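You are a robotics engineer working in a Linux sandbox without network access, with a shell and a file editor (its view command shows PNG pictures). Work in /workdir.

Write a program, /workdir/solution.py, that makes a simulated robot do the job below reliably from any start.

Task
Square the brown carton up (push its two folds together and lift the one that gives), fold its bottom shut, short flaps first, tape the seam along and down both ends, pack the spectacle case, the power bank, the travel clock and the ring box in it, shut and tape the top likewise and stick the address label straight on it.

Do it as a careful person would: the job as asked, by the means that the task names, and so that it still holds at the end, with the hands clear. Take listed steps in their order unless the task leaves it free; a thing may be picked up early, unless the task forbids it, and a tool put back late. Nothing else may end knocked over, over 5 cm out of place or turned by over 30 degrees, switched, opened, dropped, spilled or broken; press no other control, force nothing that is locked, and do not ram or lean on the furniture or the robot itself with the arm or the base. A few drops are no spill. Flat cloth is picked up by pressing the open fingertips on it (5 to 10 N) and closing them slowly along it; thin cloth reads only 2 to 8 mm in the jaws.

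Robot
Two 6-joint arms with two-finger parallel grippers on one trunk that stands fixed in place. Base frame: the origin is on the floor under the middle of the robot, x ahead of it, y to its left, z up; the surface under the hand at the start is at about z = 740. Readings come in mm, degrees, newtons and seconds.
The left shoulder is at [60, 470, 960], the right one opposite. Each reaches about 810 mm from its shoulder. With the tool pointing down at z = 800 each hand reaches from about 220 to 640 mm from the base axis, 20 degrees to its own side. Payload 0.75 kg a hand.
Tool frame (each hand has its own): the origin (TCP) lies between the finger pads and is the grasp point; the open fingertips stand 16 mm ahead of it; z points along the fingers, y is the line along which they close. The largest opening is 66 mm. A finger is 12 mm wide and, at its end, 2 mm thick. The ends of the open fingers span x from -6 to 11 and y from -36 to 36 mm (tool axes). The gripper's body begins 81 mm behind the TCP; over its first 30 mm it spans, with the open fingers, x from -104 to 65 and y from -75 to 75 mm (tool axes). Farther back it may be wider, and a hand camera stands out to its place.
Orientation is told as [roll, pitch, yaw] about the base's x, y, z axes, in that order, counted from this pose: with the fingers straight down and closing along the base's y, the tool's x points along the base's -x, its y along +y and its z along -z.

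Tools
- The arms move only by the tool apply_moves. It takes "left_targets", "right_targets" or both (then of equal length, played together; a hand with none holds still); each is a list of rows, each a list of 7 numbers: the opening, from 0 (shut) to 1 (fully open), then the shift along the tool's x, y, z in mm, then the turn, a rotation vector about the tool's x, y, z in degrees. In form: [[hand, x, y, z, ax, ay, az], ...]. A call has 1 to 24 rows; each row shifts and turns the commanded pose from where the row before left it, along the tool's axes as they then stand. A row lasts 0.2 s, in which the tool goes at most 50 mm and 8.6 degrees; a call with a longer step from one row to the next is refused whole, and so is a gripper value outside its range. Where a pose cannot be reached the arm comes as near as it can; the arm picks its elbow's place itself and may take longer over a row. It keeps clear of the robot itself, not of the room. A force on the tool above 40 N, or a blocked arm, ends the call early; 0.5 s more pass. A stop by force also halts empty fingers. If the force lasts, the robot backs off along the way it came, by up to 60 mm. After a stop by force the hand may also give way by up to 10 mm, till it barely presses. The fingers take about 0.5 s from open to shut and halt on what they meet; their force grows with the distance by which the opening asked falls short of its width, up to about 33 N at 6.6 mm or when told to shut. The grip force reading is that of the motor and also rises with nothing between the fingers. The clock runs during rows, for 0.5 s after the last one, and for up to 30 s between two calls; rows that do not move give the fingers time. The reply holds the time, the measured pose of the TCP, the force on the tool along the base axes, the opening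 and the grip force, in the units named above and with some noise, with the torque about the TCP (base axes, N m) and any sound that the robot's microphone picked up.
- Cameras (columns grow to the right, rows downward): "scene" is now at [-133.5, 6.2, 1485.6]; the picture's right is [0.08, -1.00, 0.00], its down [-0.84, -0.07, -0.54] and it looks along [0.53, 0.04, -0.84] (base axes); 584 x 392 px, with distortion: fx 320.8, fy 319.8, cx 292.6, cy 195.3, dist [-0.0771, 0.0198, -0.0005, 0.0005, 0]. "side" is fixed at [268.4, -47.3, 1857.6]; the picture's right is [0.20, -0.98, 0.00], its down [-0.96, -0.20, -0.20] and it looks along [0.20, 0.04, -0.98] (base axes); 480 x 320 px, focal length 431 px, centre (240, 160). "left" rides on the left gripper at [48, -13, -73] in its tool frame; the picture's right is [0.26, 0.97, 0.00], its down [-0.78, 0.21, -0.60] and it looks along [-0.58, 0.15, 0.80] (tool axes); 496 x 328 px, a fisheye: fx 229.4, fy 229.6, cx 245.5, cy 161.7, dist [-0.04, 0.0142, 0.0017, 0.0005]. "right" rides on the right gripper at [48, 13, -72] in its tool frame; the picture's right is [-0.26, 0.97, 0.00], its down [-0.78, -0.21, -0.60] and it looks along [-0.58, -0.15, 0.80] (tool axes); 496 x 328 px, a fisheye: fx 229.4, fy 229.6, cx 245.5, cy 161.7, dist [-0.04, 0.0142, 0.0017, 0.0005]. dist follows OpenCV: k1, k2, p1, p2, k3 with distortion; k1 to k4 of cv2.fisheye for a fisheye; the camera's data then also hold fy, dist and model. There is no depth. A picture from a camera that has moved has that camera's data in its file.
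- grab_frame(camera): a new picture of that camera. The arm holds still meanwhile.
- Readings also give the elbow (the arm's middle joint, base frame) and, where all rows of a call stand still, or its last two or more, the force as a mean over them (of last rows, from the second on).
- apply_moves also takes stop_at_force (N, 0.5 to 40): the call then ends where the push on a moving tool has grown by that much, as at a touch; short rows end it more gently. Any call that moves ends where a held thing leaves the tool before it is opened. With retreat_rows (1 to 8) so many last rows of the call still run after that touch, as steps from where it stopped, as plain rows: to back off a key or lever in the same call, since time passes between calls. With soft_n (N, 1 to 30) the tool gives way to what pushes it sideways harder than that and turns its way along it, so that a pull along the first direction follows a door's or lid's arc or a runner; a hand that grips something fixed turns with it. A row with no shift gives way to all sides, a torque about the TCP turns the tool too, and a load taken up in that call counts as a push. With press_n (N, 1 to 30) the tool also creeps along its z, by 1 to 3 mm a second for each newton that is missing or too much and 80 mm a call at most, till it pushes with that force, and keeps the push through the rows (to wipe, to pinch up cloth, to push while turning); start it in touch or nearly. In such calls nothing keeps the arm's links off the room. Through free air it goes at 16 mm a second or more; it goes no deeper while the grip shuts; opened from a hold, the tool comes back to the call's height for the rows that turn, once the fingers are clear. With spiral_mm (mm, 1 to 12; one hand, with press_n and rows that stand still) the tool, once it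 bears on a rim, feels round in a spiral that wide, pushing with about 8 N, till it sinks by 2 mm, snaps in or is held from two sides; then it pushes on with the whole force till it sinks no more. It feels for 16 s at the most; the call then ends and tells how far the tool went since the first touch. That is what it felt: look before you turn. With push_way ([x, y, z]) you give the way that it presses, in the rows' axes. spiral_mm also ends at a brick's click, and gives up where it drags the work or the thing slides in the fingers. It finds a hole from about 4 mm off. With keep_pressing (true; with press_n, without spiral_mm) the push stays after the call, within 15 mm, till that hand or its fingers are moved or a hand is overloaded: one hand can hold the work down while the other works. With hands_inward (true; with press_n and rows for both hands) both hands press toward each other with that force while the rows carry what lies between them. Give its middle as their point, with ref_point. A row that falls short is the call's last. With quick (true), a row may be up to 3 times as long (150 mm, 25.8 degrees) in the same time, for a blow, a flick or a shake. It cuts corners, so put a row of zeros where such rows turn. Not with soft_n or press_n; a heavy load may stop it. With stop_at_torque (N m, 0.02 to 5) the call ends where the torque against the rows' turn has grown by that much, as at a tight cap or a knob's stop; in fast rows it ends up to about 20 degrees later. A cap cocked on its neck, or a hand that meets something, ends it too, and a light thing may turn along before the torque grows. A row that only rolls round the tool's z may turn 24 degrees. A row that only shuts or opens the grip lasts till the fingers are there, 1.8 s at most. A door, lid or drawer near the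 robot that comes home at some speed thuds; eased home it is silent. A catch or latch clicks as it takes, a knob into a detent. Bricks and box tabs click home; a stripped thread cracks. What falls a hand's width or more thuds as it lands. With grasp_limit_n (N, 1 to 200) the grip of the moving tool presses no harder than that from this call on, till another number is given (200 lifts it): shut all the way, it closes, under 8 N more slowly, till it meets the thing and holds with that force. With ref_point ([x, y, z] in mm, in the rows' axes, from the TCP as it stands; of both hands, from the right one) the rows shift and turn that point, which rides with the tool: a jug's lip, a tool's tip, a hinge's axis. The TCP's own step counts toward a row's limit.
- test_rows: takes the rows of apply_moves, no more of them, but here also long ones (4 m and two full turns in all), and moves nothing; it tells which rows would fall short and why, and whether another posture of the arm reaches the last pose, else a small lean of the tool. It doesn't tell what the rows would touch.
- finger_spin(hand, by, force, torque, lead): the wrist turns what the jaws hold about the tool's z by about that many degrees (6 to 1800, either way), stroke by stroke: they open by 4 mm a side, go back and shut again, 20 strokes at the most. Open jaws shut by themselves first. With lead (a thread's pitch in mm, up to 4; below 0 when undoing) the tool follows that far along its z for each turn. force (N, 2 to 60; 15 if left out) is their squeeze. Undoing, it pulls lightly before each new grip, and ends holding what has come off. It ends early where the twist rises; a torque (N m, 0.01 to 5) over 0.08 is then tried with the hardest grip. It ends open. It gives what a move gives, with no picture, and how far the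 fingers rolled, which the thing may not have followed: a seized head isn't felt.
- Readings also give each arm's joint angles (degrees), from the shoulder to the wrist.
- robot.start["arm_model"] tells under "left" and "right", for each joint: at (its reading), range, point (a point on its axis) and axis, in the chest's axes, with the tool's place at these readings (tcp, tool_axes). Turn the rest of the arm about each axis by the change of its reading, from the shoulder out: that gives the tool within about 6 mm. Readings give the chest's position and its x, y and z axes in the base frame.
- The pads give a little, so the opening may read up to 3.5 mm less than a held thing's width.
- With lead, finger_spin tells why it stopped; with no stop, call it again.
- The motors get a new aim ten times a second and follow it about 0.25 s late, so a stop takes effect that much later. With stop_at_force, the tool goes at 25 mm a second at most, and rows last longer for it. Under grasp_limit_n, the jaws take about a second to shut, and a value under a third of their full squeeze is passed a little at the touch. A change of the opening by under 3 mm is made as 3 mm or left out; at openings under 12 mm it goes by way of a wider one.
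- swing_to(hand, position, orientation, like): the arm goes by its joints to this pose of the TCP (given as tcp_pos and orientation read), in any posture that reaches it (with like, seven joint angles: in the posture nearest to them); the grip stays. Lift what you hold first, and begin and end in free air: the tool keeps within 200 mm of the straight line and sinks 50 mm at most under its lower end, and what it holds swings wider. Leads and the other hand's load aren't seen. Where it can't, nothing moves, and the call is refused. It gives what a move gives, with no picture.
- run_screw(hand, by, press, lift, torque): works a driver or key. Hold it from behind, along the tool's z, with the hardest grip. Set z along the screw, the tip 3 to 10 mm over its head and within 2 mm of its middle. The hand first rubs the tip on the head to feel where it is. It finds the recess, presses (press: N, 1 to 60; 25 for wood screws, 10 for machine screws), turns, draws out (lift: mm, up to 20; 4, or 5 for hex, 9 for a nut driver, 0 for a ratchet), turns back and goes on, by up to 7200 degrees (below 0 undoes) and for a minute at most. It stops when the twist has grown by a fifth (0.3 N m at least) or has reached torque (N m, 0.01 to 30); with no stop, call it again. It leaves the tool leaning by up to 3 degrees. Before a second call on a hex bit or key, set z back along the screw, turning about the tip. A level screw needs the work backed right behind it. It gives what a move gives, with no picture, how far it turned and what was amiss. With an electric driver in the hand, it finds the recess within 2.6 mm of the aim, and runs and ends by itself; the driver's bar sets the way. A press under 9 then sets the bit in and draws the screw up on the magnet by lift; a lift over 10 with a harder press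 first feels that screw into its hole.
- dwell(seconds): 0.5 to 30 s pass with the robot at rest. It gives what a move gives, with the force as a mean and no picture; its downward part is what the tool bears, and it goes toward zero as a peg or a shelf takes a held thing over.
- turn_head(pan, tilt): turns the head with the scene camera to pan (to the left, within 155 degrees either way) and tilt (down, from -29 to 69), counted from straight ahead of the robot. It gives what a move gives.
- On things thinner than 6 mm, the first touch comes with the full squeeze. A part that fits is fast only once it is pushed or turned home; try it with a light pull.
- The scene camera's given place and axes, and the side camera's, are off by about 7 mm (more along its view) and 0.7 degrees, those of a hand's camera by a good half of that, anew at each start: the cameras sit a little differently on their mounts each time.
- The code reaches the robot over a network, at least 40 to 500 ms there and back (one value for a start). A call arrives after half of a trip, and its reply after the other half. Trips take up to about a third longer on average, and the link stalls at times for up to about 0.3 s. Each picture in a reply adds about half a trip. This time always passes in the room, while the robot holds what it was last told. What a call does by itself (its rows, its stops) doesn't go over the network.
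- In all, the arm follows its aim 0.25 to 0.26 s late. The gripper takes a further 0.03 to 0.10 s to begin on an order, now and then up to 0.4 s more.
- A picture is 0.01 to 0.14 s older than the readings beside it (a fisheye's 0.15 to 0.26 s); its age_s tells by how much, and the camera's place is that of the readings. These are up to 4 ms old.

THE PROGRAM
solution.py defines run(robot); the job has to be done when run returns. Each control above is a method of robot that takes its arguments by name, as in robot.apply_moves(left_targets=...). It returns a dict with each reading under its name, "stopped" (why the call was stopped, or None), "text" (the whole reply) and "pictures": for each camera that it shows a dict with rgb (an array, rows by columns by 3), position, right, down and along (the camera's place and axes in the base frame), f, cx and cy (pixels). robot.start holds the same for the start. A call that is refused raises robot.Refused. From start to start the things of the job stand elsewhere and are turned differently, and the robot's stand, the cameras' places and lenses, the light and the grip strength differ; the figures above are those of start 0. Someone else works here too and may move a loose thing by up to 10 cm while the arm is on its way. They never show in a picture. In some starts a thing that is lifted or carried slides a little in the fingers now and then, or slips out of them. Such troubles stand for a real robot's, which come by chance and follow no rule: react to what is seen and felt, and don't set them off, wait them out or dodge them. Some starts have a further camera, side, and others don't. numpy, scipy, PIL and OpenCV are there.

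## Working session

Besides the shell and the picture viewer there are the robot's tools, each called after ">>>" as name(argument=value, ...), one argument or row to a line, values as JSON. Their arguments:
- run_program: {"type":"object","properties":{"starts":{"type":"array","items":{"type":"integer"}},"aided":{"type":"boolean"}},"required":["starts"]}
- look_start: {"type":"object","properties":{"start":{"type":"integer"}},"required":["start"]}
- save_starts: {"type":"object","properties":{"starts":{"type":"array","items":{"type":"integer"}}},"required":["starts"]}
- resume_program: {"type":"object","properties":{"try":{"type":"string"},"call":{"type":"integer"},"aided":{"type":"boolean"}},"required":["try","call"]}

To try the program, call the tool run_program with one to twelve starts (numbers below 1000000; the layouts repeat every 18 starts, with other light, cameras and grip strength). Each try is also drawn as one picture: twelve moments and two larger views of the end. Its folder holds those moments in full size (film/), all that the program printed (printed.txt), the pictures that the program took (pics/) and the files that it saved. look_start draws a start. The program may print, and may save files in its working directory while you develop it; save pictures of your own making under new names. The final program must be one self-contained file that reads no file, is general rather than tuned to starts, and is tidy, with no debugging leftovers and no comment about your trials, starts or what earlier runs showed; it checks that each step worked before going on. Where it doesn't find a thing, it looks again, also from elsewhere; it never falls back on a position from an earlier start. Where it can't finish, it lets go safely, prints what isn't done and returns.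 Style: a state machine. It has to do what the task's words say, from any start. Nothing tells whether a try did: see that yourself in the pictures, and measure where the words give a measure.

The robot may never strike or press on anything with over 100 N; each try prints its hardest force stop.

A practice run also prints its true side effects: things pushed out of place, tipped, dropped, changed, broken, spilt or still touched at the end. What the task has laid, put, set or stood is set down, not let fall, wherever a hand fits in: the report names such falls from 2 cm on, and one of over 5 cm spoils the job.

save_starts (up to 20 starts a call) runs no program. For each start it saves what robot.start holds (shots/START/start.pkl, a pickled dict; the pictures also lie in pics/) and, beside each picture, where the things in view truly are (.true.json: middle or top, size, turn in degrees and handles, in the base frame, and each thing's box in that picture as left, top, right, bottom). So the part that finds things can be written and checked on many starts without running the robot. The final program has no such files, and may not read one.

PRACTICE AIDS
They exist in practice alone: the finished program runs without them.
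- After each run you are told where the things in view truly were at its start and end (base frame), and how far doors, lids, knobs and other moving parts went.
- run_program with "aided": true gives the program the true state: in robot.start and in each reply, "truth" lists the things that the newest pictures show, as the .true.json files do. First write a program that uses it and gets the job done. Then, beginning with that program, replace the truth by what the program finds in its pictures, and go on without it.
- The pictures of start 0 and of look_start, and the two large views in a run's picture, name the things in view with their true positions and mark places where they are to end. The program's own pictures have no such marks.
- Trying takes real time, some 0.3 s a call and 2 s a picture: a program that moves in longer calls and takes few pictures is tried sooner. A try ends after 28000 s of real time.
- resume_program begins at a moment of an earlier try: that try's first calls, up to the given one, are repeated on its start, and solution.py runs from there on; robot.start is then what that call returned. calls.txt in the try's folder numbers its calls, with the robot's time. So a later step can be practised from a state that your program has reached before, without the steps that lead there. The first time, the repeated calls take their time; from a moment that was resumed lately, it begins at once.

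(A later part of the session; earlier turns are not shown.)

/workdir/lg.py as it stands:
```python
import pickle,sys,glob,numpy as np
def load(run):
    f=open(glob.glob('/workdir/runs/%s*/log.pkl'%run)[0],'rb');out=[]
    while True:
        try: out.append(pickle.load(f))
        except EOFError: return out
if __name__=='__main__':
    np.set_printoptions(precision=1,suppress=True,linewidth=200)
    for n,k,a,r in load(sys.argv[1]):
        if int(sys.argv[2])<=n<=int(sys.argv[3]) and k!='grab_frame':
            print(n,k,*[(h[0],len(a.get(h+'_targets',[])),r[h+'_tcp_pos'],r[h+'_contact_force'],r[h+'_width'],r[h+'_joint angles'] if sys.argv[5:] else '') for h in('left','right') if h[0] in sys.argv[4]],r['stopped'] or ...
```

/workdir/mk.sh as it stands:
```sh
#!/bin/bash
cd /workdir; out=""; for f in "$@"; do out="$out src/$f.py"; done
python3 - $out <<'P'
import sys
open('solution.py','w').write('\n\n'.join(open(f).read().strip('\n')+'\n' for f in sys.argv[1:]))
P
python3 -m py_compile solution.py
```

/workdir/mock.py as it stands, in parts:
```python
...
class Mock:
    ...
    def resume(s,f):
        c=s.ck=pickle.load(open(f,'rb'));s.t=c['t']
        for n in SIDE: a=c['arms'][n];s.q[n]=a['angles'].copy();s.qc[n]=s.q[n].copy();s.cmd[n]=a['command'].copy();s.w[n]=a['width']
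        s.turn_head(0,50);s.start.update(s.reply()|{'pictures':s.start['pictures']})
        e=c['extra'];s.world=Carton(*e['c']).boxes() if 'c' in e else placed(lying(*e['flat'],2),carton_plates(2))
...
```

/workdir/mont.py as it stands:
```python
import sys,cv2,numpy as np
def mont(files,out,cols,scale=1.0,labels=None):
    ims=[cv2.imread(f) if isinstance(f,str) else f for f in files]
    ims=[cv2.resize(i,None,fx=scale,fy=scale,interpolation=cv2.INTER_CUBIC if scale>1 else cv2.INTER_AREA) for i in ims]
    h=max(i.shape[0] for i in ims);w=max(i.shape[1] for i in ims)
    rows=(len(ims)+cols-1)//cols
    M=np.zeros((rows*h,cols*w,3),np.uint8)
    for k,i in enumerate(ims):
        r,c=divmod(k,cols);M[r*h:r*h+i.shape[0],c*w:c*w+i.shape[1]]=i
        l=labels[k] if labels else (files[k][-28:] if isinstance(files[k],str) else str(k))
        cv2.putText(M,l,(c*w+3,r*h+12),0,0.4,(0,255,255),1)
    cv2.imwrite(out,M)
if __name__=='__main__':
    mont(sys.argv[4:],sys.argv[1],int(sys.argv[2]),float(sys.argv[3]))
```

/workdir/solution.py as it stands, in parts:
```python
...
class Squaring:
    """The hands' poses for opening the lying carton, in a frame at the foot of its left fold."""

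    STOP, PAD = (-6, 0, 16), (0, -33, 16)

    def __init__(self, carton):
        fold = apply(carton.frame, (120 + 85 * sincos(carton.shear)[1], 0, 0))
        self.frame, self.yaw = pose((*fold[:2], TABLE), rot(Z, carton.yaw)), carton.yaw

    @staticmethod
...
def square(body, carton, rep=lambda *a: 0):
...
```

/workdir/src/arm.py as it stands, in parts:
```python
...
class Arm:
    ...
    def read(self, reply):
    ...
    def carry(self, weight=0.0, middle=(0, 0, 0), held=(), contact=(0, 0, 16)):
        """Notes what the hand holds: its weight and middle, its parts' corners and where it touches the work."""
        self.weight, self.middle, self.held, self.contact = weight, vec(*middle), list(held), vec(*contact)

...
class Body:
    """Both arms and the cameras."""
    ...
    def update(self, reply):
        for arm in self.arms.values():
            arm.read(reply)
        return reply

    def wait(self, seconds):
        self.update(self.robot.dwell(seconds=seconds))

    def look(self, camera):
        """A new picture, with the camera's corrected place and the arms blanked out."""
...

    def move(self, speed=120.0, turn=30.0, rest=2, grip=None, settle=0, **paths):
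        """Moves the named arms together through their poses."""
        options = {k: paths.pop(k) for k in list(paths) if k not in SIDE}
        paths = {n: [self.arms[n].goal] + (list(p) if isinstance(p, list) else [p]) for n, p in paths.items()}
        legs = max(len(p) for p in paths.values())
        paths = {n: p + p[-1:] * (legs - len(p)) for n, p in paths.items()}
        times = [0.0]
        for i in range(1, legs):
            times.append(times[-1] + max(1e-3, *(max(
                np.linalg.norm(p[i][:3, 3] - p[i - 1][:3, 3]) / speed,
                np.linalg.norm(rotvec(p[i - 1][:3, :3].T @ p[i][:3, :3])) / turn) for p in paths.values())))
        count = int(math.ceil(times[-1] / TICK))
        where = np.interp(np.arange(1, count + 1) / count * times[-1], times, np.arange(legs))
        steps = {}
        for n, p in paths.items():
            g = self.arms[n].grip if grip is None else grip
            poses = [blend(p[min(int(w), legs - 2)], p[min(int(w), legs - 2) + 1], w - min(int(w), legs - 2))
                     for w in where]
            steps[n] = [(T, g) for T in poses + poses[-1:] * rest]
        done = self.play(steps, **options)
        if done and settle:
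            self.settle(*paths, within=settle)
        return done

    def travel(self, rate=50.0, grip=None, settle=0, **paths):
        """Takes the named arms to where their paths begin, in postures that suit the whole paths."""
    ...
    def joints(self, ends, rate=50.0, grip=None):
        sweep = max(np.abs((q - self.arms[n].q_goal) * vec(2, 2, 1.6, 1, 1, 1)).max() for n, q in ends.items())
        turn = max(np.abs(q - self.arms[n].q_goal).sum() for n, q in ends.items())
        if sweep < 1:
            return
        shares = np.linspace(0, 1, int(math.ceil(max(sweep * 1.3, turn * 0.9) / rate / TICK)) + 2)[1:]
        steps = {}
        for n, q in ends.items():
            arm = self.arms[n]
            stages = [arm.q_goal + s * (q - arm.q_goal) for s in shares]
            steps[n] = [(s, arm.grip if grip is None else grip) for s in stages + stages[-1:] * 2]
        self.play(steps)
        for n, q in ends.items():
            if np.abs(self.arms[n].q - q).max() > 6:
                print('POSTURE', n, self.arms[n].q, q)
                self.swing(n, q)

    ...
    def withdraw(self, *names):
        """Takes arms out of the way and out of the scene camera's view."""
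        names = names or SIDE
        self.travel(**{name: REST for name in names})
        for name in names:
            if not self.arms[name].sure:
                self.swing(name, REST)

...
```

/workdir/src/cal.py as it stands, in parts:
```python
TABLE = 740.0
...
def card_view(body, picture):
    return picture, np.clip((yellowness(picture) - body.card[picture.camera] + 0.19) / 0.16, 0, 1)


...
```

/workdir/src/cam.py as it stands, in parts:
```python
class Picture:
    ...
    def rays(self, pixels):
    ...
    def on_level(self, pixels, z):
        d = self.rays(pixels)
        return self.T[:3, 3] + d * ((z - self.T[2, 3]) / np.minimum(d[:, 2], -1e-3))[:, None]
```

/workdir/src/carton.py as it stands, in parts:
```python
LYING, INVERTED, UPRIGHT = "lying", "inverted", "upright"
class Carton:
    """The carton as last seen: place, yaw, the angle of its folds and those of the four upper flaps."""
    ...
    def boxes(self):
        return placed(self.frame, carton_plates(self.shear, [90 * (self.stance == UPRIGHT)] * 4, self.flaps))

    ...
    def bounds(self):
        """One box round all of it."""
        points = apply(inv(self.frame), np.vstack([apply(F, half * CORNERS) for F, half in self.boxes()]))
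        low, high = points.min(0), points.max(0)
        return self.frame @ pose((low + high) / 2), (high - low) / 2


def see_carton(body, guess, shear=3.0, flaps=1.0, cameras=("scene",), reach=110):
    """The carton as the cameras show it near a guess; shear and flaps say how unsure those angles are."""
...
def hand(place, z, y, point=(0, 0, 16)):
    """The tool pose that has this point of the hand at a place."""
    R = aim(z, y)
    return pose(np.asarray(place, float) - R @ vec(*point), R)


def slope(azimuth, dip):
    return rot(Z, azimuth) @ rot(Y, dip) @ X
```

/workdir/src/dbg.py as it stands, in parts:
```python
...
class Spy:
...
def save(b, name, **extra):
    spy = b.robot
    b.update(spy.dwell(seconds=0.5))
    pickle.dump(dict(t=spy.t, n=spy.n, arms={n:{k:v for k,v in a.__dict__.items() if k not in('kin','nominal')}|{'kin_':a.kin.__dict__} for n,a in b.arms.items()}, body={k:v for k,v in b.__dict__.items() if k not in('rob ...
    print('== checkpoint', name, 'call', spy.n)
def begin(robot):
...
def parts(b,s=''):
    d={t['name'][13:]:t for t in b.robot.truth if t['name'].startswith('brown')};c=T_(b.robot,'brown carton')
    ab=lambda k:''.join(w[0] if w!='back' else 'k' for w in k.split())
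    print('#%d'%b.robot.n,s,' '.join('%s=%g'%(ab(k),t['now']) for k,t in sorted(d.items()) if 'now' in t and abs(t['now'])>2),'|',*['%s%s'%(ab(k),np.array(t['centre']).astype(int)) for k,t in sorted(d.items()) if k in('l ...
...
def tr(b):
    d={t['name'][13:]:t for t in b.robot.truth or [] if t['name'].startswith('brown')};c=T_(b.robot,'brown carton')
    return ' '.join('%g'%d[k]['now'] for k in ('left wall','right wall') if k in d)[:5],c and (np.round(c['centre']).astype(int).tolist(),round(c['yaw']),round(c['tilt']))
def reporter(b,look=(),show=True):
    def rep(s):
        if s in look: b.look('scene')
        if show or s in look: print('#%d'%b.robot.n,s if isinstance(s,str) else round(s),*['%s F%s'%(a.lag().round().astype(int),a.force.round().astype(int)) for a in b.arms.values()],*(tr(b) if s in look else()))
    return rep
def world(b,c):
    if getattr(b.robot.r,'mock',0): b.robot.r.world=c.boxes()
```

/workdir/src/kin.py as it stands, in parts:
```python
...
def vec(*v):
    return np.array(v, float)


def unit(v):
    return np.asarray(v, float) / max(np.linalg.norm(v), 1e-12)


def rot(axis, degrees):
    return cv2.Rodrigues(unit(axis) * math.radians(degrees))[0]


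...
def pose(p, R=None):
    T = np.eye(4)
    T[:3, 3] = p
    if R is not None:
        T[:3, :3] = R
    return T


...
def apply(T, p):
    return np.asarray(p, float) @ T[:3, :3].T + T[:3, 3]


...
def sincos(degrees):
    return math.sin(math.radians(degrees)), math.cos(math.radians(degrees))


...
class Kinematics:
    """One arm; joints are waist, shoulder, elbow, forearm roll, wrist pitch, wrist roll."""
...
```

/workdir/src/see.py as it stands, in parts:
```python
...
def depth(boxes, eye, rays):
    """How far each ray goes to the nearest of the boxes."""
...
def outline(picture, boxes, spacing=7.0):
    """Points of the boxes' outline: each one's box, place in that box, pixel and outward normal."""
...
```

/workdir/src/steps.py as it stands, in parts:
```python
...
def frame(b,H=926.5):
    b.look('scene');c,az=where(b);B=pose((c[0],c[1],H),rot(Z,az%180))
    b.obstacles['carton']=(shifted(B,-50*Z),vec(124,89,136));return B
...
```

>>> resume_program(
  try="063_start16",
  call=73,
  aided=true,
)

```text
start 16: the program crashed; ended at 303 s after 31 calls; force stops 1, the hardest at 40 N; side effects: parcel right is still touched; picture: runs/066_start16/film.png
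truly, at the start (base frame, mm): brown carton middle [358.0, 44.0, 742.0], turned -73.0 degrees; spectacle case middle [378.0, 264.0, 757.0], turned -9.0 degrees; brown carton inside top [316.0, 31.0, 828.0], turned -73.0 degrees; power bank middle [550.0, 306.0, 751.0], turned -95.0 degrees; travel clock middle [504.0, 435.0, 753.0], turned 115.0 degrees; ring box middle [411.0, 352.0, 757.0], turned -120.0 degrees; address label middle [659.0, -383.0, 815.0], turned -85.0 degrees; brown carton front bottom flap middle [268.0, 17.0, 742.0], turned to 0.0 degrees (shut 90.0, open 0.0); brown carton left bottom flap middle [262.0, 52.0, 749.0], turned to 0.0 degrees (shut 90.0, open 0.0); brown carton left wall middle [348.0, 78.0, 749.0], turned to 2.0 degrees (shut 90.0, open 0.0); brown carton back bottom flap middle [317.0, -146.0, 752.0], turned to 0.0 degrees (shut 90.0, open 0.0); brown carton back wall middle [407.0, -119.0, 752.0], turned to 178.0 degrees (shut 90.0, open 0.0); brown carton left top flap middle [434.0, 104.0, 749.0], turned to 0.0 degrees (shut 90.0, open 0.0); brown carton front top flap middle [448.0, 71.0, 742.0], turned to 0.0 degrees (shut 90.0, open 0.0); brown carton back top flap middle [497.0, -92.0, 752.0], turned to 0.0 degrees (shut 90.0, open 0.0)
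truly, at the end (base frame, mm): spectacle case middle [378.0, 264.0, 757.0], turned -9.0 degrees; brown carton inside top [362.0, -89.0, 828.0], turned -73.0 degrees; power bank middle [550.0, 306.0, 751.0], turned -95.0 degrees; travel clock middle [504.0, 435.0, 753.0], turned 115.0 degrees; ring box middle [411.0, 352.0, 757.0], turned -120.0 degrees; address label middle [659.0, -383.0, 815.0], turned -85.0 degrees; brown carton back wall middle [369.0, 39.0, 865.0], turned to 45.0 degrees (shut 90.0, open 0.0); brown carton right wall middle [422.0, -134.0, 805.0], turned to 135.0 degrees (shut 90.0, open 0.0); brown carton back bottom flap middle [280.0, 12.0, 865.0], turned to 0.0 degrees (shut 90.0, open 0.0); brown carton back top flap middle [459.0, 67.0, 865.0], turned to 0.0 degrees (shut 90.0, open 0.0); brown carton right bottom flap middle [336.0, -161.0, 805.0], turned to -0.0 degrees (shut 90.0, open 0.0); brown carton right top flap middle [508.0, -108.0, 805.0], turned to -0.0 degrees (shut 90.0, open 0.0); brown carton front bottom flap middle [315.0, -103.0, 742.0], turned to 0.5 degrees (shut 90.0, open 0.0); brown carton front top flap middle [494.0, -49.0, 742.0], turned to 0.1 degrees (shut 90.0, open 0.0); brown carton left wall middle [352.0, 98.0, 802.0], turned to 135.0 degrees (shut 90.0, open 0.0); brown carton left bottom flap middle [266.0, 71.0, 802.0], turned to 0.0 degrees (shut 90.0, open 0.0)
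truly, parts that move: brown carton front bottom flap turns from 90 (shut) to 0 (open) degrees: 0 at the start, 0 to 0.5 on the way, 0.5 at the end; brown carton left bottom flap turns from 90 (shut) to 0 (open) degrees: 0 at the start, 0 to 0 on the way, 0 at the end; brown carton left wall turns from 90 (shut) to 0 (open) degrees: 2 at the start, 2 to 135 on the way, 135 at the end; brown carton back bottom flap turns from 90 (shut) to 0 (open) degrees: 0 at the start, 0 to 0 on the way, 0 at the end; brown carton back wall turns from 90 (shut) to 0 (open) degrees: 178 at the start, 45 to 178 on the way, 45 at the end; brown carton left top flap turns from 90 (shut) to 0 (open) degrees: 0 at the start, 0 to 0 on the way, 0 at the end; brown carton front top flap turns from 90 (shut) to 0 (open) degrees: 0 at the start, 0 to 0.1 on the way, 0.1 at the end; brown carton back top flap turns from 90 (shut) to 0 (open) degrees: 0 at the start, 0 to 0 on the way, 0 at the end
resumed /workdir/runs/063_start16/ck_cal_73.pkl 0.1
   see lying [383.6 -39.9  16.2   2.2   0.1   0.4   0.    0. ] share 0.91 n98 [0.6 0.4 0.2 0.4]
#84 20 [ 0  1 -1] F[-2  9  5] [ 5 -5  3] F[ 7 -9  0] 18.3  None
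#92 92 [ 2  1 -1] F[-2  6  0] [  0  -6 -13] F[ 2  0 11] 95.1  ([395, -75, 749], -73, 4)
#97 off [1 1 0] F[-2 -1 -3] [  2 -12 -20] F[-3 -1 20] 94.4  ([395, -75, 742], -73, 0)
#101 120 [ 0  1 -1] F[-2 -1 -5] [ 7 -7  4] F[-11  -9   1] 132.3 None
stopped: stopped in row 5 (right hand): the force on the tool passed its limit at 40 N (the readings are from after the
Traceback (most recent call last):
  File "solution.py", line 1087, in run
    c=square(b,c,reporter(b,(20,92,'off',120,146,'held','free'),0));world(b,c)
  File "solution.py", line 965, in square
    body.move(right=way.bend(angle), speed=40, rest=0 + 2 * (angle > 145)); rep(angle)
    ~~~~~~~~~^^^^^^^^^^^^^^^^^^^^^^^^^^^^^^^^^^^^^^^^^^^^^^^^^^^^^^^^^^^^^
  File "solution.py", line 606, in move
    done = self.play(steps, **options)
  File "solution.py", line 573, in play
    return self.resume(rest, knocks)
           ~~~~~~~~~~~^^^^^^^^^^^^^^
  File "solution.py", line 583, in resume
    raise Failed("an arm was stopped")
<run_path>.Failed: an arm was stopped
```

```bash
cd /workdir; cat > zoom.py <<'E'
import sys,glob,cv2,numpy as np
from mont import mont
# zoom.py RUN x0 x1 y0 y1 scale cols idx...   (scene pictures by index among the run's scene pictures; hand pictures with l-1 / r-2)
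run=sorted(glob.glob('runs/%s*'%sys.argv[1]))[0];x0,x1,y0,y1=map(int,sys.argv[2:6]);sc=float(sys.argv[6]);ims=[];names=[]
for k in sys.argv[8:]:
    cam={'l':'left','r':'right','d':'side'}.get(k[0],'scene');fs=sorted(glob.glob(run+'/pics/*_%s.png'%cam),key=lambda f:int(f.split('/')[-1].split('_')[0]));f=fs[int(k.lstrip('lrd'))];im=cv2.imread(f)
    im=im[y0:y1,x0:x1] if cam=='scene' else im[::-1,::-1]
    im=cv2.resize(im,(int((x1-x0)*sc),int((y1-y0)*sc)),interpolation=cv2.INTER_CUBIC);ims.append((255*(im/255.)**.7).astype('uint8'));names.append(k)
mont(ims,'v/m.png',int(sys.argv[7]),1,names)
E
python3 zoom.py 066 200 420 110 280 2 3 -3 -2 -1; python3 lg.py 066 97 104 r
```

```text
98 apply_moves ('r', 3, [414.0, -133.6, 941.6], [-5.6, -3.8, 19.9], 64.3, '') 
99 apply_moves ('r', 4, [403.9, -106.3, 933.6], [-5.2, -0.9, 17.2], 64.0, '') 
100 apply_moves ('r', 4, [394.8, -91.3, 901.2], [-11.4, -8.6, 1.2], 65.5, '') 
102 apply_moves ('r', 4, [395.2, -74.4, 894.7], [-10.9, -14.7, 11.5], 65.9, '') 
103 apply_moves ('r', 4, [395.8, -58.7, 894.6], [-11.1, -20.6, 23.5], 65.9, '') 
104 apply_moves ('r', 5, [396.8, -48.7, 895.1], [0.3, 0.5, 4.7], 65.9, '') stopped in row 5 (right hand): the force on the tool passed its limit at 40 N (the readings are from after the stop); the commanded pose is now the measured one
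```

View /workdir/v/m.png

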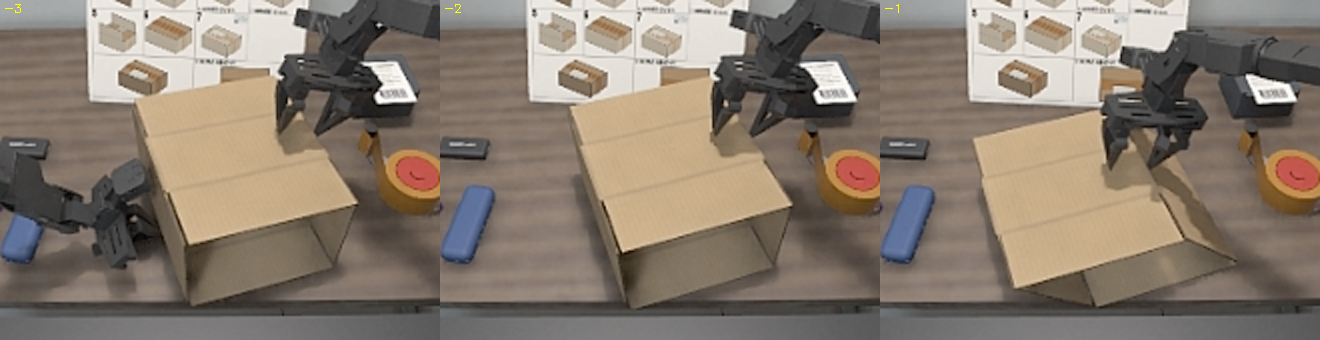

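```bash
cd /workdir
cat > src/square.py <<'E'
class Squaring:
    """The hands' poses for opening the lying carton, in a frame at the foot of its left fold."""

    STOP, PAD = (-6, 0, 16), (0, -33, 16)

    def __init__(self, body, carton, shift=0.0):
        fold = apply(carton.frame, (120 + 85 * sincos(carton.shear)[1], 0, 0))
        self.frame, self.yaw = pose((*fold[:2], TABLE), rot(Z, carton.yaw)), carton.yaw
        self.body, self.first, self.shift = body, max(carton.shear, 2.0), shift
        self.across, self.flat = self.frame[:3, 1], carton.shear < CRACKED

    def slide(self, angle):
        return float(np.interp(angle, (max(45, self.first + 3), 92), (0, self.shift)))

    def left(self, angle, out=0.0, up=0.0):
        dip = np.interp(angle, (40, 60, 92), (78, 66, 42))
        up += 14.5 * sincos(dip)[1] + min(6.0, self.slide(angle) / 2)
        way = -90 - 0.7 * min(self.yaw, 0)
        return self.frame @ hand((0, 4 + out - self.slide(angle), up), slope(way, dip), slope(way + 90, 0), self.STOP)

    def right(self, angle, out=0.0, up=0.0):
        sn, cs = sincos(angle)
        corner = vec(0, -240 - 170 * cs - 4 * sn, 4 + 170 * sn - 4 * cs)
        dip = 75 if self.flat else np.interp(angle, (92, 135), (66, 72))
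        tip = corner + (0 if self.flat else 17) * slope(90, max(dip, angle))
        return self.frame @ hand(tip + (0, -out - self.slide(angle), up), slope(90, dip), Y, self.PAD)

    def carton(self, angle, slide):
        middle = apply(self.frame, (0, -120 - 85 * sincos(angle)[1] - slide, 0))
        return Carton(LYING, *middle[:2], self.yaw, angle)

    def hover(self):
        body, first = self.body, self.first
        body.left.carry(contact=self.STOP)
        body.right.carry(contact=self.PAD)
        body.travel(grip={"left": 0, "right": 1}, left=[self.left(first, 0, 70), self.left(first), self.left(92)],
                    right=[self.right(first, 12, 60), self.right(first), self.right(92), self.right(135)])

    def seize(self):
        body, first = self.body, self.first
        body.move(left=self.left(first, 0, 10), right=self.right(first, 12, 10), speed=60, settle=2.5)
        body.move(left=self.left(first), right=self.right(first, 12), speed=7)
        body.left.push = -8 * Z
        body.move(left=self.left(first), right=self.right(first), speed=25)

    def squeeze(self, angle, force, rest=2):
        """Pushes the two folds together with this force while the right one goes to this angle."""
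        left, right = self.body.left, self.body.right
        sn, cs = sincos(angle)
        right.push = force * self.frame[:3, :3] @ unit(vec(0, 240 + 170 * cs, -170 * sn))
        if self.slide(angle):
            left.push = -(right.push @ self.across + 1) * self.across
        else:
            left.push = -0.7 * (right.push @ self.across) * self.across - 8 * Z
        self.body.move(left=self.left(angle), right=self.right(angle), speed=40, rest=rest)


CRACKED = 11.0


def crack(body, way, rep):
    """Pushes the flat carton's folds together and lifts the right one until the creases keep it ajar."""
    way.seize()
    for angle, force in ((way.first, 8), (way.first + 1, 18), (12, 18), (20, 16), (30, 13), (45, 10), (60, 8), (74, 7)):
        way.squeeze(angle, force); rep(angle)
    body.wait(5)
    for angle, force in ((55, 4), (35, 2), (22, 0)):
        way.squeeze(angle, force, 0)
    body.left.push = body.right.push = np.zeros(3)
    body.move(left=[way.left(22, 3, 10), way.left(22, 10, 70)], right=[way.right(22, 20), way.right(22, 20, 60)])
    return way.carton(19, 0)


def bend(body, way, rep):
    """Raises the folds, shifts the carton off the things beside it and bends it on until it stays square."""
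    left, right = body.left, body.right
    way.seize(); rep('at')
    for angle in np.linspace(way.first, 92, 7):
        way.squeeze(angle, np.interp(angle, (20, 70), (10, 6)), 2 * (angle < 45)); rep(angle)
    right.push, left.push = 6 * way.across - 15 * Z, -3 * way.across
    body.move(left=left.goal, right=right.goal, rest=4); rep('press')
    left.push = np.zeros(3)
    body.move(left=[way.left(92, 20, 30), way.left(92, 50, 200)])
    body.obstacles["carton"] = way.carton(92, way.shift).bounds()
    body.withdraw("left"); rep('off')
    for angle in (100, 110, 120, 130, 136):
        right.push = np.interp(angle, (100, 130), (15, 7)) * (0.35 * way.across - Z)
        body.move(right=way.right(angle), speed=40, rest=2 * (angle > 135)); rep(angle)
    body.wait(15); rep('held')
    right.push = 2 * way.across - 5 * Z
    body.move(right=[way.right(angle) for angle in (120, 105)], speed=50, rest=0)
    right.push = np.zeros(3)
    body.move(right=[way.right(90, 0, 3), way.right(80, 10, 8), way.right(80, 20, 80)], speed=40); rep('free')
    return way.carton(83, way.shift)
E
python3 - <<'E'
s=open('src/arm.py').read()
s=s.replace("""            g = self.arms[n].grip if grip is None else grip
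""","""            g = self.opening(n, grip)
""")
s=s.replace("[(s, arm.grip if grip is None else grip) for s in","[(s, self.opening(n, grip)) for s in")
s=s.replace("""    def move(self""","""    def opening(self, name, grip):
        return grip.get(name) if isinstance(grip, dict) else self.arms[name].grip if grip is None else grip

    def move(self""")
open('src/arm.py','w').write(s)
E
cat > src/e27.py <<'E'
def run(robot):
    b,ck,ex=begin(robot);L,R=b.left,b.right
    c=see_carton(b,Carton(LYING,*ex['flat'],2))
    w=Squaring(b,c);w.hover();see_carton(b,c)
    c=crack(b,w,reporter(b,(12,74),0));world(b,c);b.withdraw()
    c=see_carton(b,c,12);print(tr(b))
    w=Squaring(b,c,130);w.hover();see_carton(b,c)
    c=bend(b,w,reporter(b,('at',92,'off',120,136,'free'),0));world(b,c);b.withdraw()
    c=see_carton(b,c,12);print(tr(b))
    save(b,'square',c=(c.stance,*c.x))
E
./mk.sh kin cam see arm cal carton square dbg e27; python3 mock.py 063_start16 73 | tail -1;python3 mock.py 063_start2 73 | grep -v '^#'
```

```text
mock done t=348 calls=58
resumed /workdir/runs/063_start2/ck_cal_73.pkl 0.2
   see lying [419.6 -59.7 -28.9   2.   -0.    0.   -0.    0. ] share 1.00 n102 [0.6 0.5 0.2 0.6]
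ROOM right -8.782692084198516 [ 39.2  10.6 127.5  12.3  28.9  58. ]
   see lying [419.6 -59.6 -28.8   1.9  -0.1   0.   -0.1   0. ] share 1.00 n87 [0.6 0.5 0.2 0.6]
   see lying [421.6 -55.7 -28.9  19.1   0.   -0.    0.    0. ] share 1.00 n84 [0.6 0.5 0.2 0.5]
('2', None)
   see lying [421.7 -55.6 -28.9  19.1   0.   -0.    0.1   0. ] share 1.00 n70 [0.6 0.6 0.2 0.5]
   see lying [ 392.6 -108.3  -28.9   83.     0.    -0.     0.     0.1] share 0.98 n97 [0.7 0.6 0.2 0.4]
('2', None)
== checkpoint square call 132
mock done t=339 calls=61
```

```bash
cd /workdir; python3 - <<'E'
s=open('src/square.py').read()
s=s.replace("""        body.travel(grip={"left": 0, "right": 1}, left=[self.left(first, 0, 70), self.left(first), self.left(92)],
                    right=[self.right(first, 12, 60), self.right(first), self.right(92), self.right(135)])""","""        angles = (first, 74) if self.flat else (first, 92, 135)
        body.travel(grip={"left": 0, "right": 1}, left=[self.left(first, 0, 70)] + [self.left(a) for a in angles[:2]],
                    right=[self.right(first, 12, 60)] + [self.right(a) for a in angles])""")
open('src/square.py','w').write(s)
E
./mk.sh kin cam see arm cal carton square dbg e27; python3 mock.py 063_start2 73 | grep -v '^#\|see'
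```

```text
resumed /workdir/runs/063_start2/ck_cal_73.pkl 0.2
('2', None)
('2', None)
== checkpoint square call 132
mock done t=339 calls=61
```

>>> resume_program(
  try="063_start2",
  call=73,
  aided=true,
)

```text
start 2: the program crashed; ended at 358 s after 58 calls; force stops 0; side effects: none; picture: runs/067_start2/film.png
truly, at the start (base frame, mm): spectacle case middle [355.0, 240.0, 757.0], turned 14.0 degrees; brown carton inside top [424.0, 34.0, 828.0], turned -119.0 degrees; power bank middle [434.0, 351.0, 751.0], turned 99.0 degrees; travel clock middle [560.0, 360.0, 753.0], turned -4.0 degrees; ring box middle [549.0, 258.0, 757.0], turned -47.0 degrees; address label middle [664.0, -377.0, 815.0], turned -115.0 degrees; brown carton back bottom flap middle [298.0, -90.0, 752.0], turned to 0.0 degrees (shut 90.0, open 0.0); brown carton back wall middle [380.0, -136.0, 752.0], turned to 178.0 degrees (shut 90.0, open 0.0); brown carton front bottom flap middle [381.0, 58.0, 742.0], turned to 0.0 degrees (shut 90.0, open 0.0); brown carton left bottom flap middle [402.0, 87.0, 749.0], turned to 0.0 degrees (shut 90.0, open 0.0); brown carton left wall middle [480.0, 43.0, 749.0], turned to 2.0 degrees (shut 90.0, open 0.0); brown carton back top flap middle [462.0, -181.0, 752.0], turned to 0.0 degrees (shut 90.0, open 0.0); brown carton front top flap middle [545.0, -33.0, 742.0], turned to 0.0 degrees (shut 90.0, open 0.0); brown carton left top flap middle [559.0, -1.0, 749.0], turned to 0.0 degrees (shut 90.0, open 0.0)
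truly, at the end (base frame, mm): spectacle case middle [316.0, 198.0, 757.0], turned 14.0 degrees; brown carton inside top [482.0, 135.0, 828.0], turned -120.0 degrees; power bank middle [434.0, 351.0, 751.0], turned 99.0 degrees; travel clock middle [560.0, 360.0, 753.0], turned -4.0 degrees; ring box middle [552.0, 267.0, 757.0], turned -39.0 degrees; address label middle [664.0, -377.0, 815.0], turned -115.0 degrees
truly, parts that move: brown carton back bottom flap turns from 90 (shut) to 0 (open) degrees: 0 at the start, 0 to 0 on the way, 0 at the end; brown carton back wall turns from 90 (shut) to 0 (open) degrees: 178 at the start, 85.9 to 178 on the way, 147.1 at the end; brown carton front bottom flap turns from 90 (shut) to 0 (open) degrees: 0 at the start, 0 to 0.1 on the way, 0 at the end; brown carton left bottom flap turns from 90 (shut) to 0 (open) degrees: 0 at the start, 0 to 0 on the way, 0 at the end; brown carton left wall turns from 90 (shut) to 0 (open) degrees: 2 at the start, 2 to 94.1 on the way, 32.9 at the end; brown carton back top flap turns from 90 (shut) to 0 (open) degrees: 0 at the start, 0 to 0 on the way, 0 at the end; brown carton front top flap turns from 90 (shut) to 0 (open) degrees: 0 at the start, 0 to 0.3 on the way, 0.3 at the end; brown carton left top flap turns from 90 (shut) to 0 (open) degrees: 0 at the start, 0 to 0 on the way, 0 at the end
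resumed /workdir/runs/063_start2/ck_cal_73.pkl 0.2
   see lying [421.9 -60.8 -28.5   0.5  -0.1  -0.1  -0.4   0. ] share 0.98 n92 [0.8 0.6 0.3 0.7]
   see lying [422.1 -61.  -28.5   0.3  -0.2  -0.2  -0.7   0. ] share 0.96 n77 [0.8 0.7 0.3 0.7]
#84 12 [ 3  2 -1] F[12  7  5] [-1 -3  0] F[ 0 -6 -1] 10.9 None
#90 74 [ 2  1 -2] F[-4  5  5] [ 0 -1 -1] F[-4 -4  0] 73.6 ([463, 16, 744], -119, 1)
   see lying [428.8 -52.5 -29.1  22.4   0.   -0.6   0.8   0. ] share 0.72 n59 [1.3 0.7 0.3 0.7]
('', None)
   see lying [435.9 -57.2 -30.3  19.4   0.   -1.2   1.3   0. ] share 0.65 n44 [1.3 1.  0.4 0.8]
#105 at [ 0  1 -1] F[ 7 -4  6] [0 1 0] F[0 0 0] 23 None
#113 92 [5 2 4] F[5 3 0] [-2  1 -2] F[-2 -3 -4] 92.9  ([399, -97, 749], -118, 1)
#118 off [0 1 1] F[ 3 -2  4] [2 0 4] F[-3 -4 -1] 60.8 ([439, -26, 745], -119, 2)
#122 120 [0 1 1] F[3 0 3] [2 1 4] F[ -9 -10  -2] 49.5 None
#125 136 [0 1 1] F[2 1 2] [1 1 2] F[-5 -5 -2] 38.4 None
#129 free [1 1 0] F[-4 -1 -6] [-1  0  0] F[ 3  2 -1]  None
   see lying [495.4 -29.5 -29.8  75.4   0.    0.    0.    0. ] share 0.40 n34 [1.1 1.5 0.7 0.7]
Traceback (most recent call last):
  File "solution.py", line 1104, in run
    c=see_carton(b,c,12);print(tr(b))
  File "solution.py", line 883, in see_carton
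    raise Failed("the carton is not where it should be")
<run_path>.Failed: the carton is not where it should be
```

```bash
cd /workdir; cat dev.py; cat > vis.py <<'E'
import dev;from dev import *
import pickle,glob,json,os
dev.load(*open('/workdir/parts.txt').read().split(),'dbg');globals().update({k:v for k,v in vars(dev).items() if not k.startswith('_')})
from lg import load as loadlog
class Replay:
    """A robot that serves the saved pictures of a run: use(call) before looking."""
    def __init__(s,run,ck):
        s.dir=glob.glob('/workdir/runs/%s*'%run)[0];s.log=loadlog(run);s.grabs=[i for i,l in enumerate(s.log) if l[1]=='grab_frame']
        fs=sorted(glob.glob(s.dir+'/pics/*.png'),key=lambda f:int(os.path.basename(f).split('_')[0]));s.files=fs[-len(s.grabs):]
        s.c=pickle.load(open(glob.glob('/workdir/runs/%s/ck_*.pkl'%ck)[0],'rb'));s.start=[l[3] for l in s.log if l[1]!='grab_frame'][0]
        s.b=b=Body(s);b.__dict__.update(s.c['body'])
        for n,a in b.arms.items(): a.__dict__.update(s.c['arms'][n]);a.kin=Kinematics(n);a.kin.__dict__.update(a.kin_)
    def use(s,k):
        s.k=k;prior=[l[3] for l in s.log[:s.grabs[k]] if l[1]!='grab_frame']
        if prior: s.now=prior[-1];s.b.update(s.now)
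        return s.b
    def dwell(s,seconds): return s.now
    def grab_frame(s,camera):
        f=s.files[s.k];assert camera in f,f;d=json.load(open(f[:-4]+'.json'));d['rgb']=cv2.imread(f)[...,::-1].copy()
        d.update(getattr(s,'lens',{}).get(camera,{}));return dict(pictures={camera:d})
def overlay(P,boxes,box=None,k=3,like=None):
    im=P.rgb[...,::-1].copy() if like is None else np.dstack([(like*255).astype('uint8')]*3)
    im=(255*(im/255.)**.7).astype('uint8');im[P.clear==0]//=2;im=cv2.resize(im,None,fx=k,fy=k,interpolation=cv2.INTER_CUBIC)
    for p in outline(P,boxes,4)[2]: cv2.circle(im,tuple(np.round((p+.5)*k-.5).astype(int)),1,(0,0,255),-1)
    return im if box is None else im[box[2]*k:box[3]*k,box[0]*k:box[1]*k]
E
echo "see arm cal carton square" > parts.txt; ls runs/067_start2/pics | tail -30 | head -8; cat runs/067_start2/pics/$(ls runs/067_start2/pics | grep scene.json | tail -1)
```

```text
import sys,pickle,json,glob
def load(*names):
    for n in names: exec(compile(open(f'/workdir/src/{n}.py').read(),f'/workdir/src/{n}.py','exec'),globals())
load('kin','cam')
from mont import mont
np.set_printoptions(precision=2,suppress=True,linewidth=220)
def loadpic(f):
    d=json.load(open(f.replace('.png','.json')));d['rgb']=cv2.imread(f)[:,:,::-1].copy();return d
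def draw(im,P,pts,col,T=None,s=1,closed=True):
    pts=np.asarray(pts,float);n=len(pts)
    for i in range(n if closed else n-1):
        uv=P.project(np.linspace(pts[i],pts[(i+1)%n],12),T)
        cv2.polylines(im,[np.round(((uv+.5)*s-.5)*16).clip(-1e6,1e6).astype(np.int32)],False,col,1,cv2.LINE_AA,4)
def ortho(P,z,x0=0,x1=1000,y0=-750,y1=650,s=0.7,grid=100):
    yy,xx=np.meshgrid(np.arange(y1,y0,-1/s),np.arange(x1,x0,-1/s))
    uv=P.project(np.stack([xx,yy,np.full_like(xx,z)],-1).reshape(-1,3)).reshape(xx.shape+(2,)).astype(np.float32)
    im=cv2.remap(P.rgb[:,:,::-1],uv[...,0],uv[...,1],cv2.INTER_CUBIC);im=(255*(im/255.)**.7).astype(np.uint8)
    if grid:
      for x in range(-(-x0//grid)*grid,x1,grid):
        cv2.putText(im,str(x),(0,int((x1-x)*s)+3),0,.35,(0,255,0))
        for y in range(-(-y0//grid)*grid,y1,grid): cv2.circle(im,(int((y1-y)*s),int((x1-x)*s)),1,(0,0,255),-1)
      for y in range(-(-y0//grid)*grid,y1,grid): cv2.putText(im,str(y),(int((y1-y)*s)-10,25),0,.35,(0,255,0))
    return im
100_scene.json
100_scene.png
103_scene.json
103_scene.png
110_scene.json
110_scene.png
116_scene.json
116_scene.png
{"position": [-124.8, 0.0, 1495.8], "right": [0.0001, -1.0, 0.0], "down": [-0.7669, 0.0, -0.6417], "along": [0.6417, 0.0, -0.7669], "f": 244.1, "cx": 292.6, "cy": 195.3, "fy": 243.4, "dist": [-0.0771, 0.0198, -0.0005, 0.0005, 0], "model": "radial", "age_s": 0.034}
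```

```bash
cd /workdir; cat > /tmp/a.py <<'E'
import sys;sys.path.insert(0,'/workdir')
from vis import *
r=Replay('067','063_start2');ims=[]
for k,g in((4,(421.6,-55.7,-28.9,19)),(5,(428.8,-52.5,-29.1,22)),(-1,(490,30,-30,33))):
    b=r.use(k);c=see_carton(b,Carton(LYING,*g),12 if k!=5 else 3);P=b.look('scene');box=(215,375,130,260)
    ims+=[overlay(P,c.boxes(),box,3),overlay(P,c.boxes(),box,3,card_view(b,P)[1])]
mont(ims[::2]+ims[1::2],'/workdir/v/m.png',3,.9,['']*6)
E
python3 /tmp/a.py
```

```text
   see lying [429.6 -52.8 -29.1  22.2   0.   -0.6   0.9   0. ] share 0.72 n58 [1.3 0.8 0.3 0.7]
   see lying [438.2 -58.2 -30.7  18.3   0.   -0.8   0.5   0. ] share 0.66 n45 [1.5 1.1 0.4 0.9]
   see lying [482.8  53.2 -29.2  33.1   0.    0.3   0.5   0.3] share 0.71 n58 [1.2 0.8 0.4 0.6]
```

View /workdir/v/m.png

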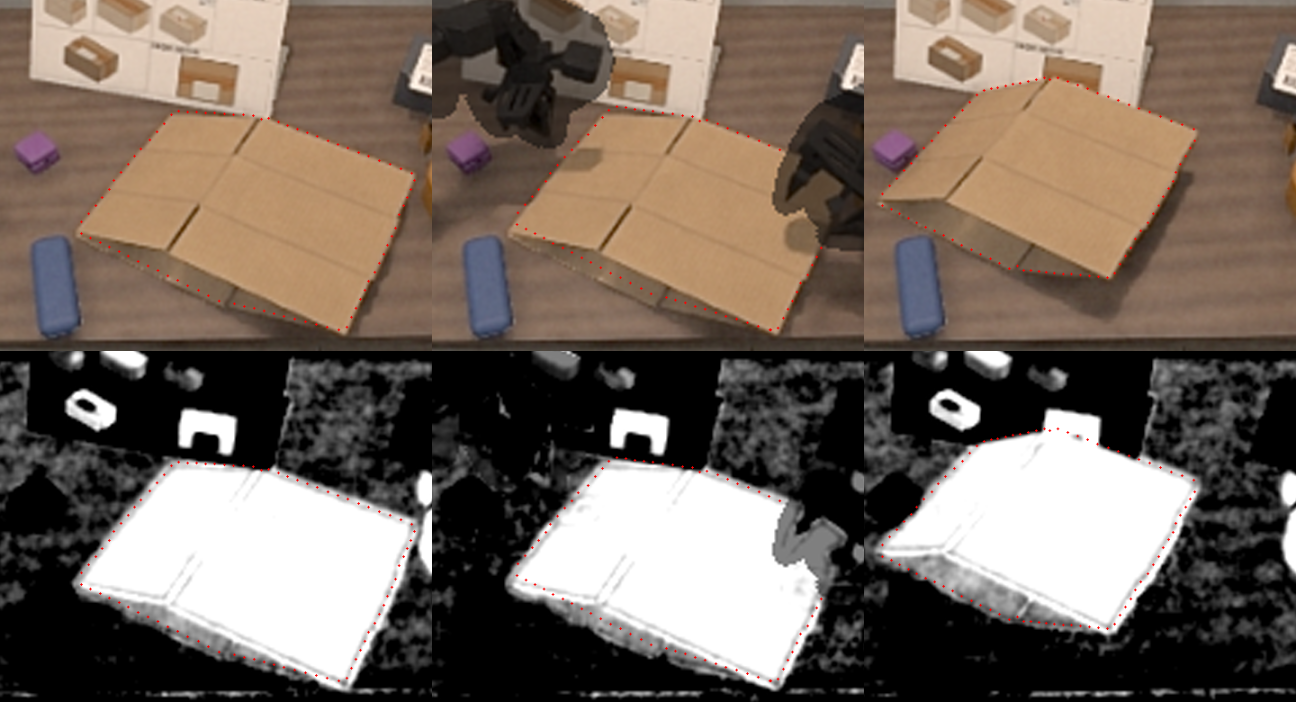

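```bash
cd /workdir; cat > /tmp/a.py <<'E'
import sys;sys.path.insert(0,'/workdir')
from vis import *
ims=[]
for run,ck,k,g in(('067','063_start2',-1,(482.8,53.2,-29.2,33)),('065','063_start16',-1,(383,-15,16.5,34)),('066','063_start16',-2,(397,-85,16.5,94))):
    r=Replay(run,ck);b=r.use(k);c=see_carton(b,Carton(LYING,*g),3) if k==-1 else Carton(LYING,*g);P=b.look('scene')
    v,u=np.indices(P.clear.shape);rays=P.rays(np.c_[u.ravel(),v.ravel()]);hit=np.isfinite(depth(c.boxes(),P.T[:3,3],rays)).reshape(u.shape).astype('uint8')
    W=P.on_level(np.c_[u.ravel(),v.ravel()],740).reshape(*u.shape,3);tab=(abs(W[...,0]-470)<200)&(abs(W[...,1])<260)&(P.clear>0)
    K=np.ones((7,7));ins=(cv2.erode(hit,K)>0)&(P.clear>0);out=(cv2.dilate(hit,K)==0)&tab
    C=np.log(cv2.GaussianBlur(P.rgb.astype('float32'),(0,0),.7)+6);rg=C[...,0]-C[...,1];gb=C[...,1]-C[...,2]
    for nm,m in(('card',ins),('table',out)):
        L=C[...,1][m];e=np.percentile(L,(0,3,10,25,60,100));print(run,nm,*['[%.0f rg%.2f gb%.2f±%.2f]'%(np.exp(L[s].mean()),rg[m][s].mean(),gb[m][s].mean(),gb[m][s].std()) for s in[(L>=a)&(L<=b_) for a,b_ in zip(e,e[1:])]])
E
python3 /tmp/a.py
```

```text
   see lying [482.5  53.4 -29.2  33.2   0.    0.3   0.5   0.3] share 0.67 n55 [1.4 0.9 0.4 0.6]
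067 card [66 rg0.28 gb0.34±0.05] [84 rg0.29 gb0.36±0.06] [115 rg0.32 gb0.40±0.02] [123 rg0.32 gb0.42±0.01] [127 rg0.32 gb0.42±0.01]
067 table [36 rg0.28 gb0.22±0.02] [46 rg0.24 gb0.17±0.13] [64 rg0.20 gb0.09±0.20] [73 rg0.22 gb0.13±0.20] [81 rg0.28 gb0.22±0.04]
   see lying [ 415.1 -143.7   17.    34.    -0.1    0.     0.2    0. ] share 0.81 n79 [0.8 0.6 0.3 0.7]
065 card [73 rg0.18 gb0.29±0.09] [105 rg0.17 gb0.27±0.04] [141 rg0.20 gb0.32±0.02] [145 rg0.19 gb0.32±0.01] [149 rg0.19 gb0.31±0.01]
065 table [52 rg-0.05 gb-0.18±0.20] [79 rg0.09 gb0.04±0.18] [88 rg0.14 gb0.10±0.12] [94 rg0.16 gb0.12±0.05] [103 rg0.15 gb0.12±0.02]
066 card [49 rg0.19 gb0.30±0.07] [71 rg0.16 gb0.25±0.03] [87 rg0.15 gb0.24±0.03] [145 rg0.19 gb0.31±0.02] [156 rg0.19 gb0.31±0.01]
066 table [47 rg0.04 gb-0.05±0.21] [59 rg0.09 gb0.05±0.17] [81 rg0.12 gb0.07±0.15] [93 rg0.15 gb0.11±0.08] [101 rg0.15 gb0.13±0.02]
```

```bash
cd /workdir; python3 - <<'E'
s=open('src/cal.py').read()
s=s.replace("+ 0.19) / 0.16, 0, 1)","+ 0.18) / 0.11, 0, 1)")
open('src/cal.py','w').write(s)
s=open('src/square.py').read()
s=s.replace("np.interp(angle, (92, 135), (66, 72))","np.interp(angle, (70, 92, 135), (66, 72, 74))")
s=s.replace("6 * way.across - 15 * Z, -3","5 * way.across - 19 * Z, -3").replace("np.interp(angle, (100, 130), (15, 7)) * (0.35","np.interp(angle, (100, 130), (18, 7)) * (0.3")
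open('src/square.py','w').write(s)
E
cat > /tmp/a.py <<'E'
import sys;sys.path.insert(0,'/workdir')
from vis import *
r=Replay('067','063_start2');ims=[]
for k,g in((0,(421,-60,-28.9,2)),(4,(421.6,-55.7,-28.9,19)),(5,(428.8,-52.5,-29.1,22)),(-1,(490,30,-30,33))):
    b=r.use(k);c=see_carton(b,Carton(LYING,*g),12 if k!=5 else 3)
E
python3 /tmp/a.py; ./mk.sh kin cam see arm cal carton square dbg e27; python3 mock.py 063_start12 73 | grep -v '^#\|see'
```

```text
   see lying [421.  -60.2 -28.6   1.1  -0.1  -0.1  -0.3   0. ] share 0.98 n95 [0.8 0.6 0.3 0.7]
   see lying [425.4 -50.7 -28.7  23.4   0.   -0.5   0.5   0. ] share 0.82 n69 [1.  0.6 0.3 0.6]
   see lying [426.2 -50.7 -28.5  22.9   0.   -0.4   0.4   0. ] share 0.71 n49 [1.  0.7 0.3 0.6]
   see lying [483.   52.9 -29.4  33.2   0.    0.4   0.4   0.3] share 0.80 n66 [0.9 0.7 0.4 0.5]
resumed /workdir/runs/063_start12/ck_cal_73.pkl 0.6
('2', ([353, 62, 742], -79, 0))
('2', ([353, 62, 742], -79, 0))
== checkpoint square call 132
mock done t=347 calls=61
```

>>> resume_program(
  try="063_start12",
  call=73,
  aided=true,
)

```text
start 12: the program ran to its end; ended at 379 s after 61 calls; force stops 0; side effects: none; picture: runs/068_start12/film.png
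truly, at the start (base frame, mm): brown carton middle [353.0, 62.0, 742.0], turned -79.0 degrees; spectacle case middle [350.0, 266.0, 757.0], turned -17.0 degrees; brown carton inside top [309.0, 54.0, 828.0], turned -79.0 degrees; power bank middle [438.0, 388.0, 751.0], turned -66.0 degrees; travel clock middle [487.0, 261.0, 753.0], turned 83.0 degrees; ring box middle [609.0, 309.0, 757.0], turned 79.0 degrees; address label middle [725.0, -362.0, 815.0], turned -100.0 degrees; brown carton back bottom flap middle [293.0, -122.0, 752.0], turned to 0.0 degrees (shut 90.0, open 0.0); brown carton front bottom flap middle [261.0, 45.0, 742.0], turned to 0.0 degrees (shut 90.0, open 0.0); brown carton back wall middle [385.0, -105.0, 752.0], turned to 178.0 degrees (shut 90.0, open 0.0); brown carton left bottom flap middle [258.0, 80.0, 749.0], turned to 0.0 degrees (shut 90.0, open 0.0); brown carton left wall middle [347.0, 97.0, 749.0], turned to 2.0 degrees (shut 90.0, open 0.0); brown carton back top flap middle [477.0, -87.0, 752.0], turned to 0.0 degrees (shut 90.0, open 0.0); brown carton front top flap middle [445.0, 80.0, 742.0], turned to 0.0 degrees (shut 90.0, open 0.0); brown carton left top flap middle [435.0, 113.0, 749.0], turned to 0.0 degrees (shut 90.0, open 0.0); red tape gun middle [503.0, -365.0, 769.0], turned 50.0 degrees
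truly, at the end (base frame, mm): brown carton middle [375.0, -54.0, 742.0], turned -80.0 degrees; spectacle case middle [350.0, 266.0, 757.0], turned -17.0 degrees; brown carton inside top [331.0, -62.0, 828.0], turned -80.0 degrees; power bank middle [438.0, 388.0, 751.0], turned -66.0 degrees; travel clock middle [487.0, 261.0, 753.0], turned 83.0 degrees; ring box middle [609.0, 309.0, 757.0], turned 79.0 degrees; address label middle [725.0, -362.0, 815.0], turned -100.0 degrees
truly, parts that move: brown carton back bottom flap turns from 90 (shut) to 0 (open) degrees: 0 at the start, 0 to 0 on the way, 0 at the end; brown carton front bottom flap turns from 90 (shut) to 0 (open) degrees: 0 at the start, 0 to 0.1 on the way, 0.1 at the end; brown carton back wall turns from 90 (shut) to 0 (open) degrees: 178 at the start, 46.2 to 178 on the way, 88.5 at the end; brown carton left bottom flap turns from 90 (shut) to 0 (open) degrees: 0 at the start, 0 to 0 on the way, 0 at the end; brown carton left wall turns from 90 (shut) to 0 (open) degrees: 2 at the start, 2 to 133.8 on the way, 91.5 at the end; brown carton back top flap turns from 90 (shut) to 0 (open) degrees: 0 at the start, 0 to 0 on the way, 0 at the end; brown carton front top flap turns from 90 (shut) to 0 (open) degrees: 0 at the start, 0 to 0.2 on the way, 0.2 at the end; brown carton left top flap turns from 90 (shut) to 0 (open) degrees: 0 at the start, 0 to 0 on the way, 0 at the end
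resumed /workdir/runs/063_start12/ck_cal_73.pkl 0.1
   see lying [375.1 -20.7  10.9   1.5  -0.4   0.8  -0.6   0. ] share 0.87 n96 [0.7 0.4 0.2 0.5]
   see lying [378.1 -22.2   9.9   0.9  -0.9   1.5  -1.1   0. ] share 0.86 n76 [0.6 0.6 0.3 0.5]
#84 12 [-1  3 -2] F[1 8 6] [ 6 -4  3] F[  2 -15  -2] 11 ([351, 67, 742], -80, 0)
#90 74 [-1  1 -2] F[-4 11 11] [ 6 -6 -2] F[-7 -8 -3] 74.8 ([350, 67, 745], -81, 1)
   see lying [371.1  -9.   10.6  24.2   0.1  -0.1  -0.1   0. ] share 0.87 n103 [0.6 0.4 0.2 0.6]
('', ([352, 66, 742], -79, 0))
   see lying [371.4  -9.4  10.2  24.4   0.1   0.2  -0.1   0. ] share 0.81 n74 [0.6 0.5 0.3 0.6]
#107 at [-1  1 -1] F[0 1 8] [2 1 1] F[-4 -1 -1] 24 ([352, 66, 742], -79, 0)
#115 92 [-4 -9  4] F[-11  30  18] [ -7   3 -12] F[ -1 -19  16] 81.1 ([382, -47, 751], -79, 5)
#120 off [-1  2  2] F[-2  0 -2] [ 3 -3  3] F[ 3 -3 14] 80.9 ([372, -28, 742], -80, 0)
#124 120 [-1  2  1] F[ 0 -2  0] [ 4 -8 -8] F[-4 -6 11] 110.7 ([372, -28, 742], -80, 0)
#127 136 [0 2 1] F[0 0 0] [ 6 -3  1] F[-6 -8 -1] 133.8 ([372, -48, 742], -80, 0)
#131 free [0 1 1] F[1 1 1] [ 1 -1  5] F[ 2  1 -2] 91.5 ([375, -54, 742], -80, 0)
   see lying [379.8 -54.3  10.1  93.    0.    0.6  -0.9   0.9] share 0.69 n87 [0.5 0.6 0.2 0.4]
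('', ([375, -54, 742], -80, 0))
== checkpoint square call 134
```

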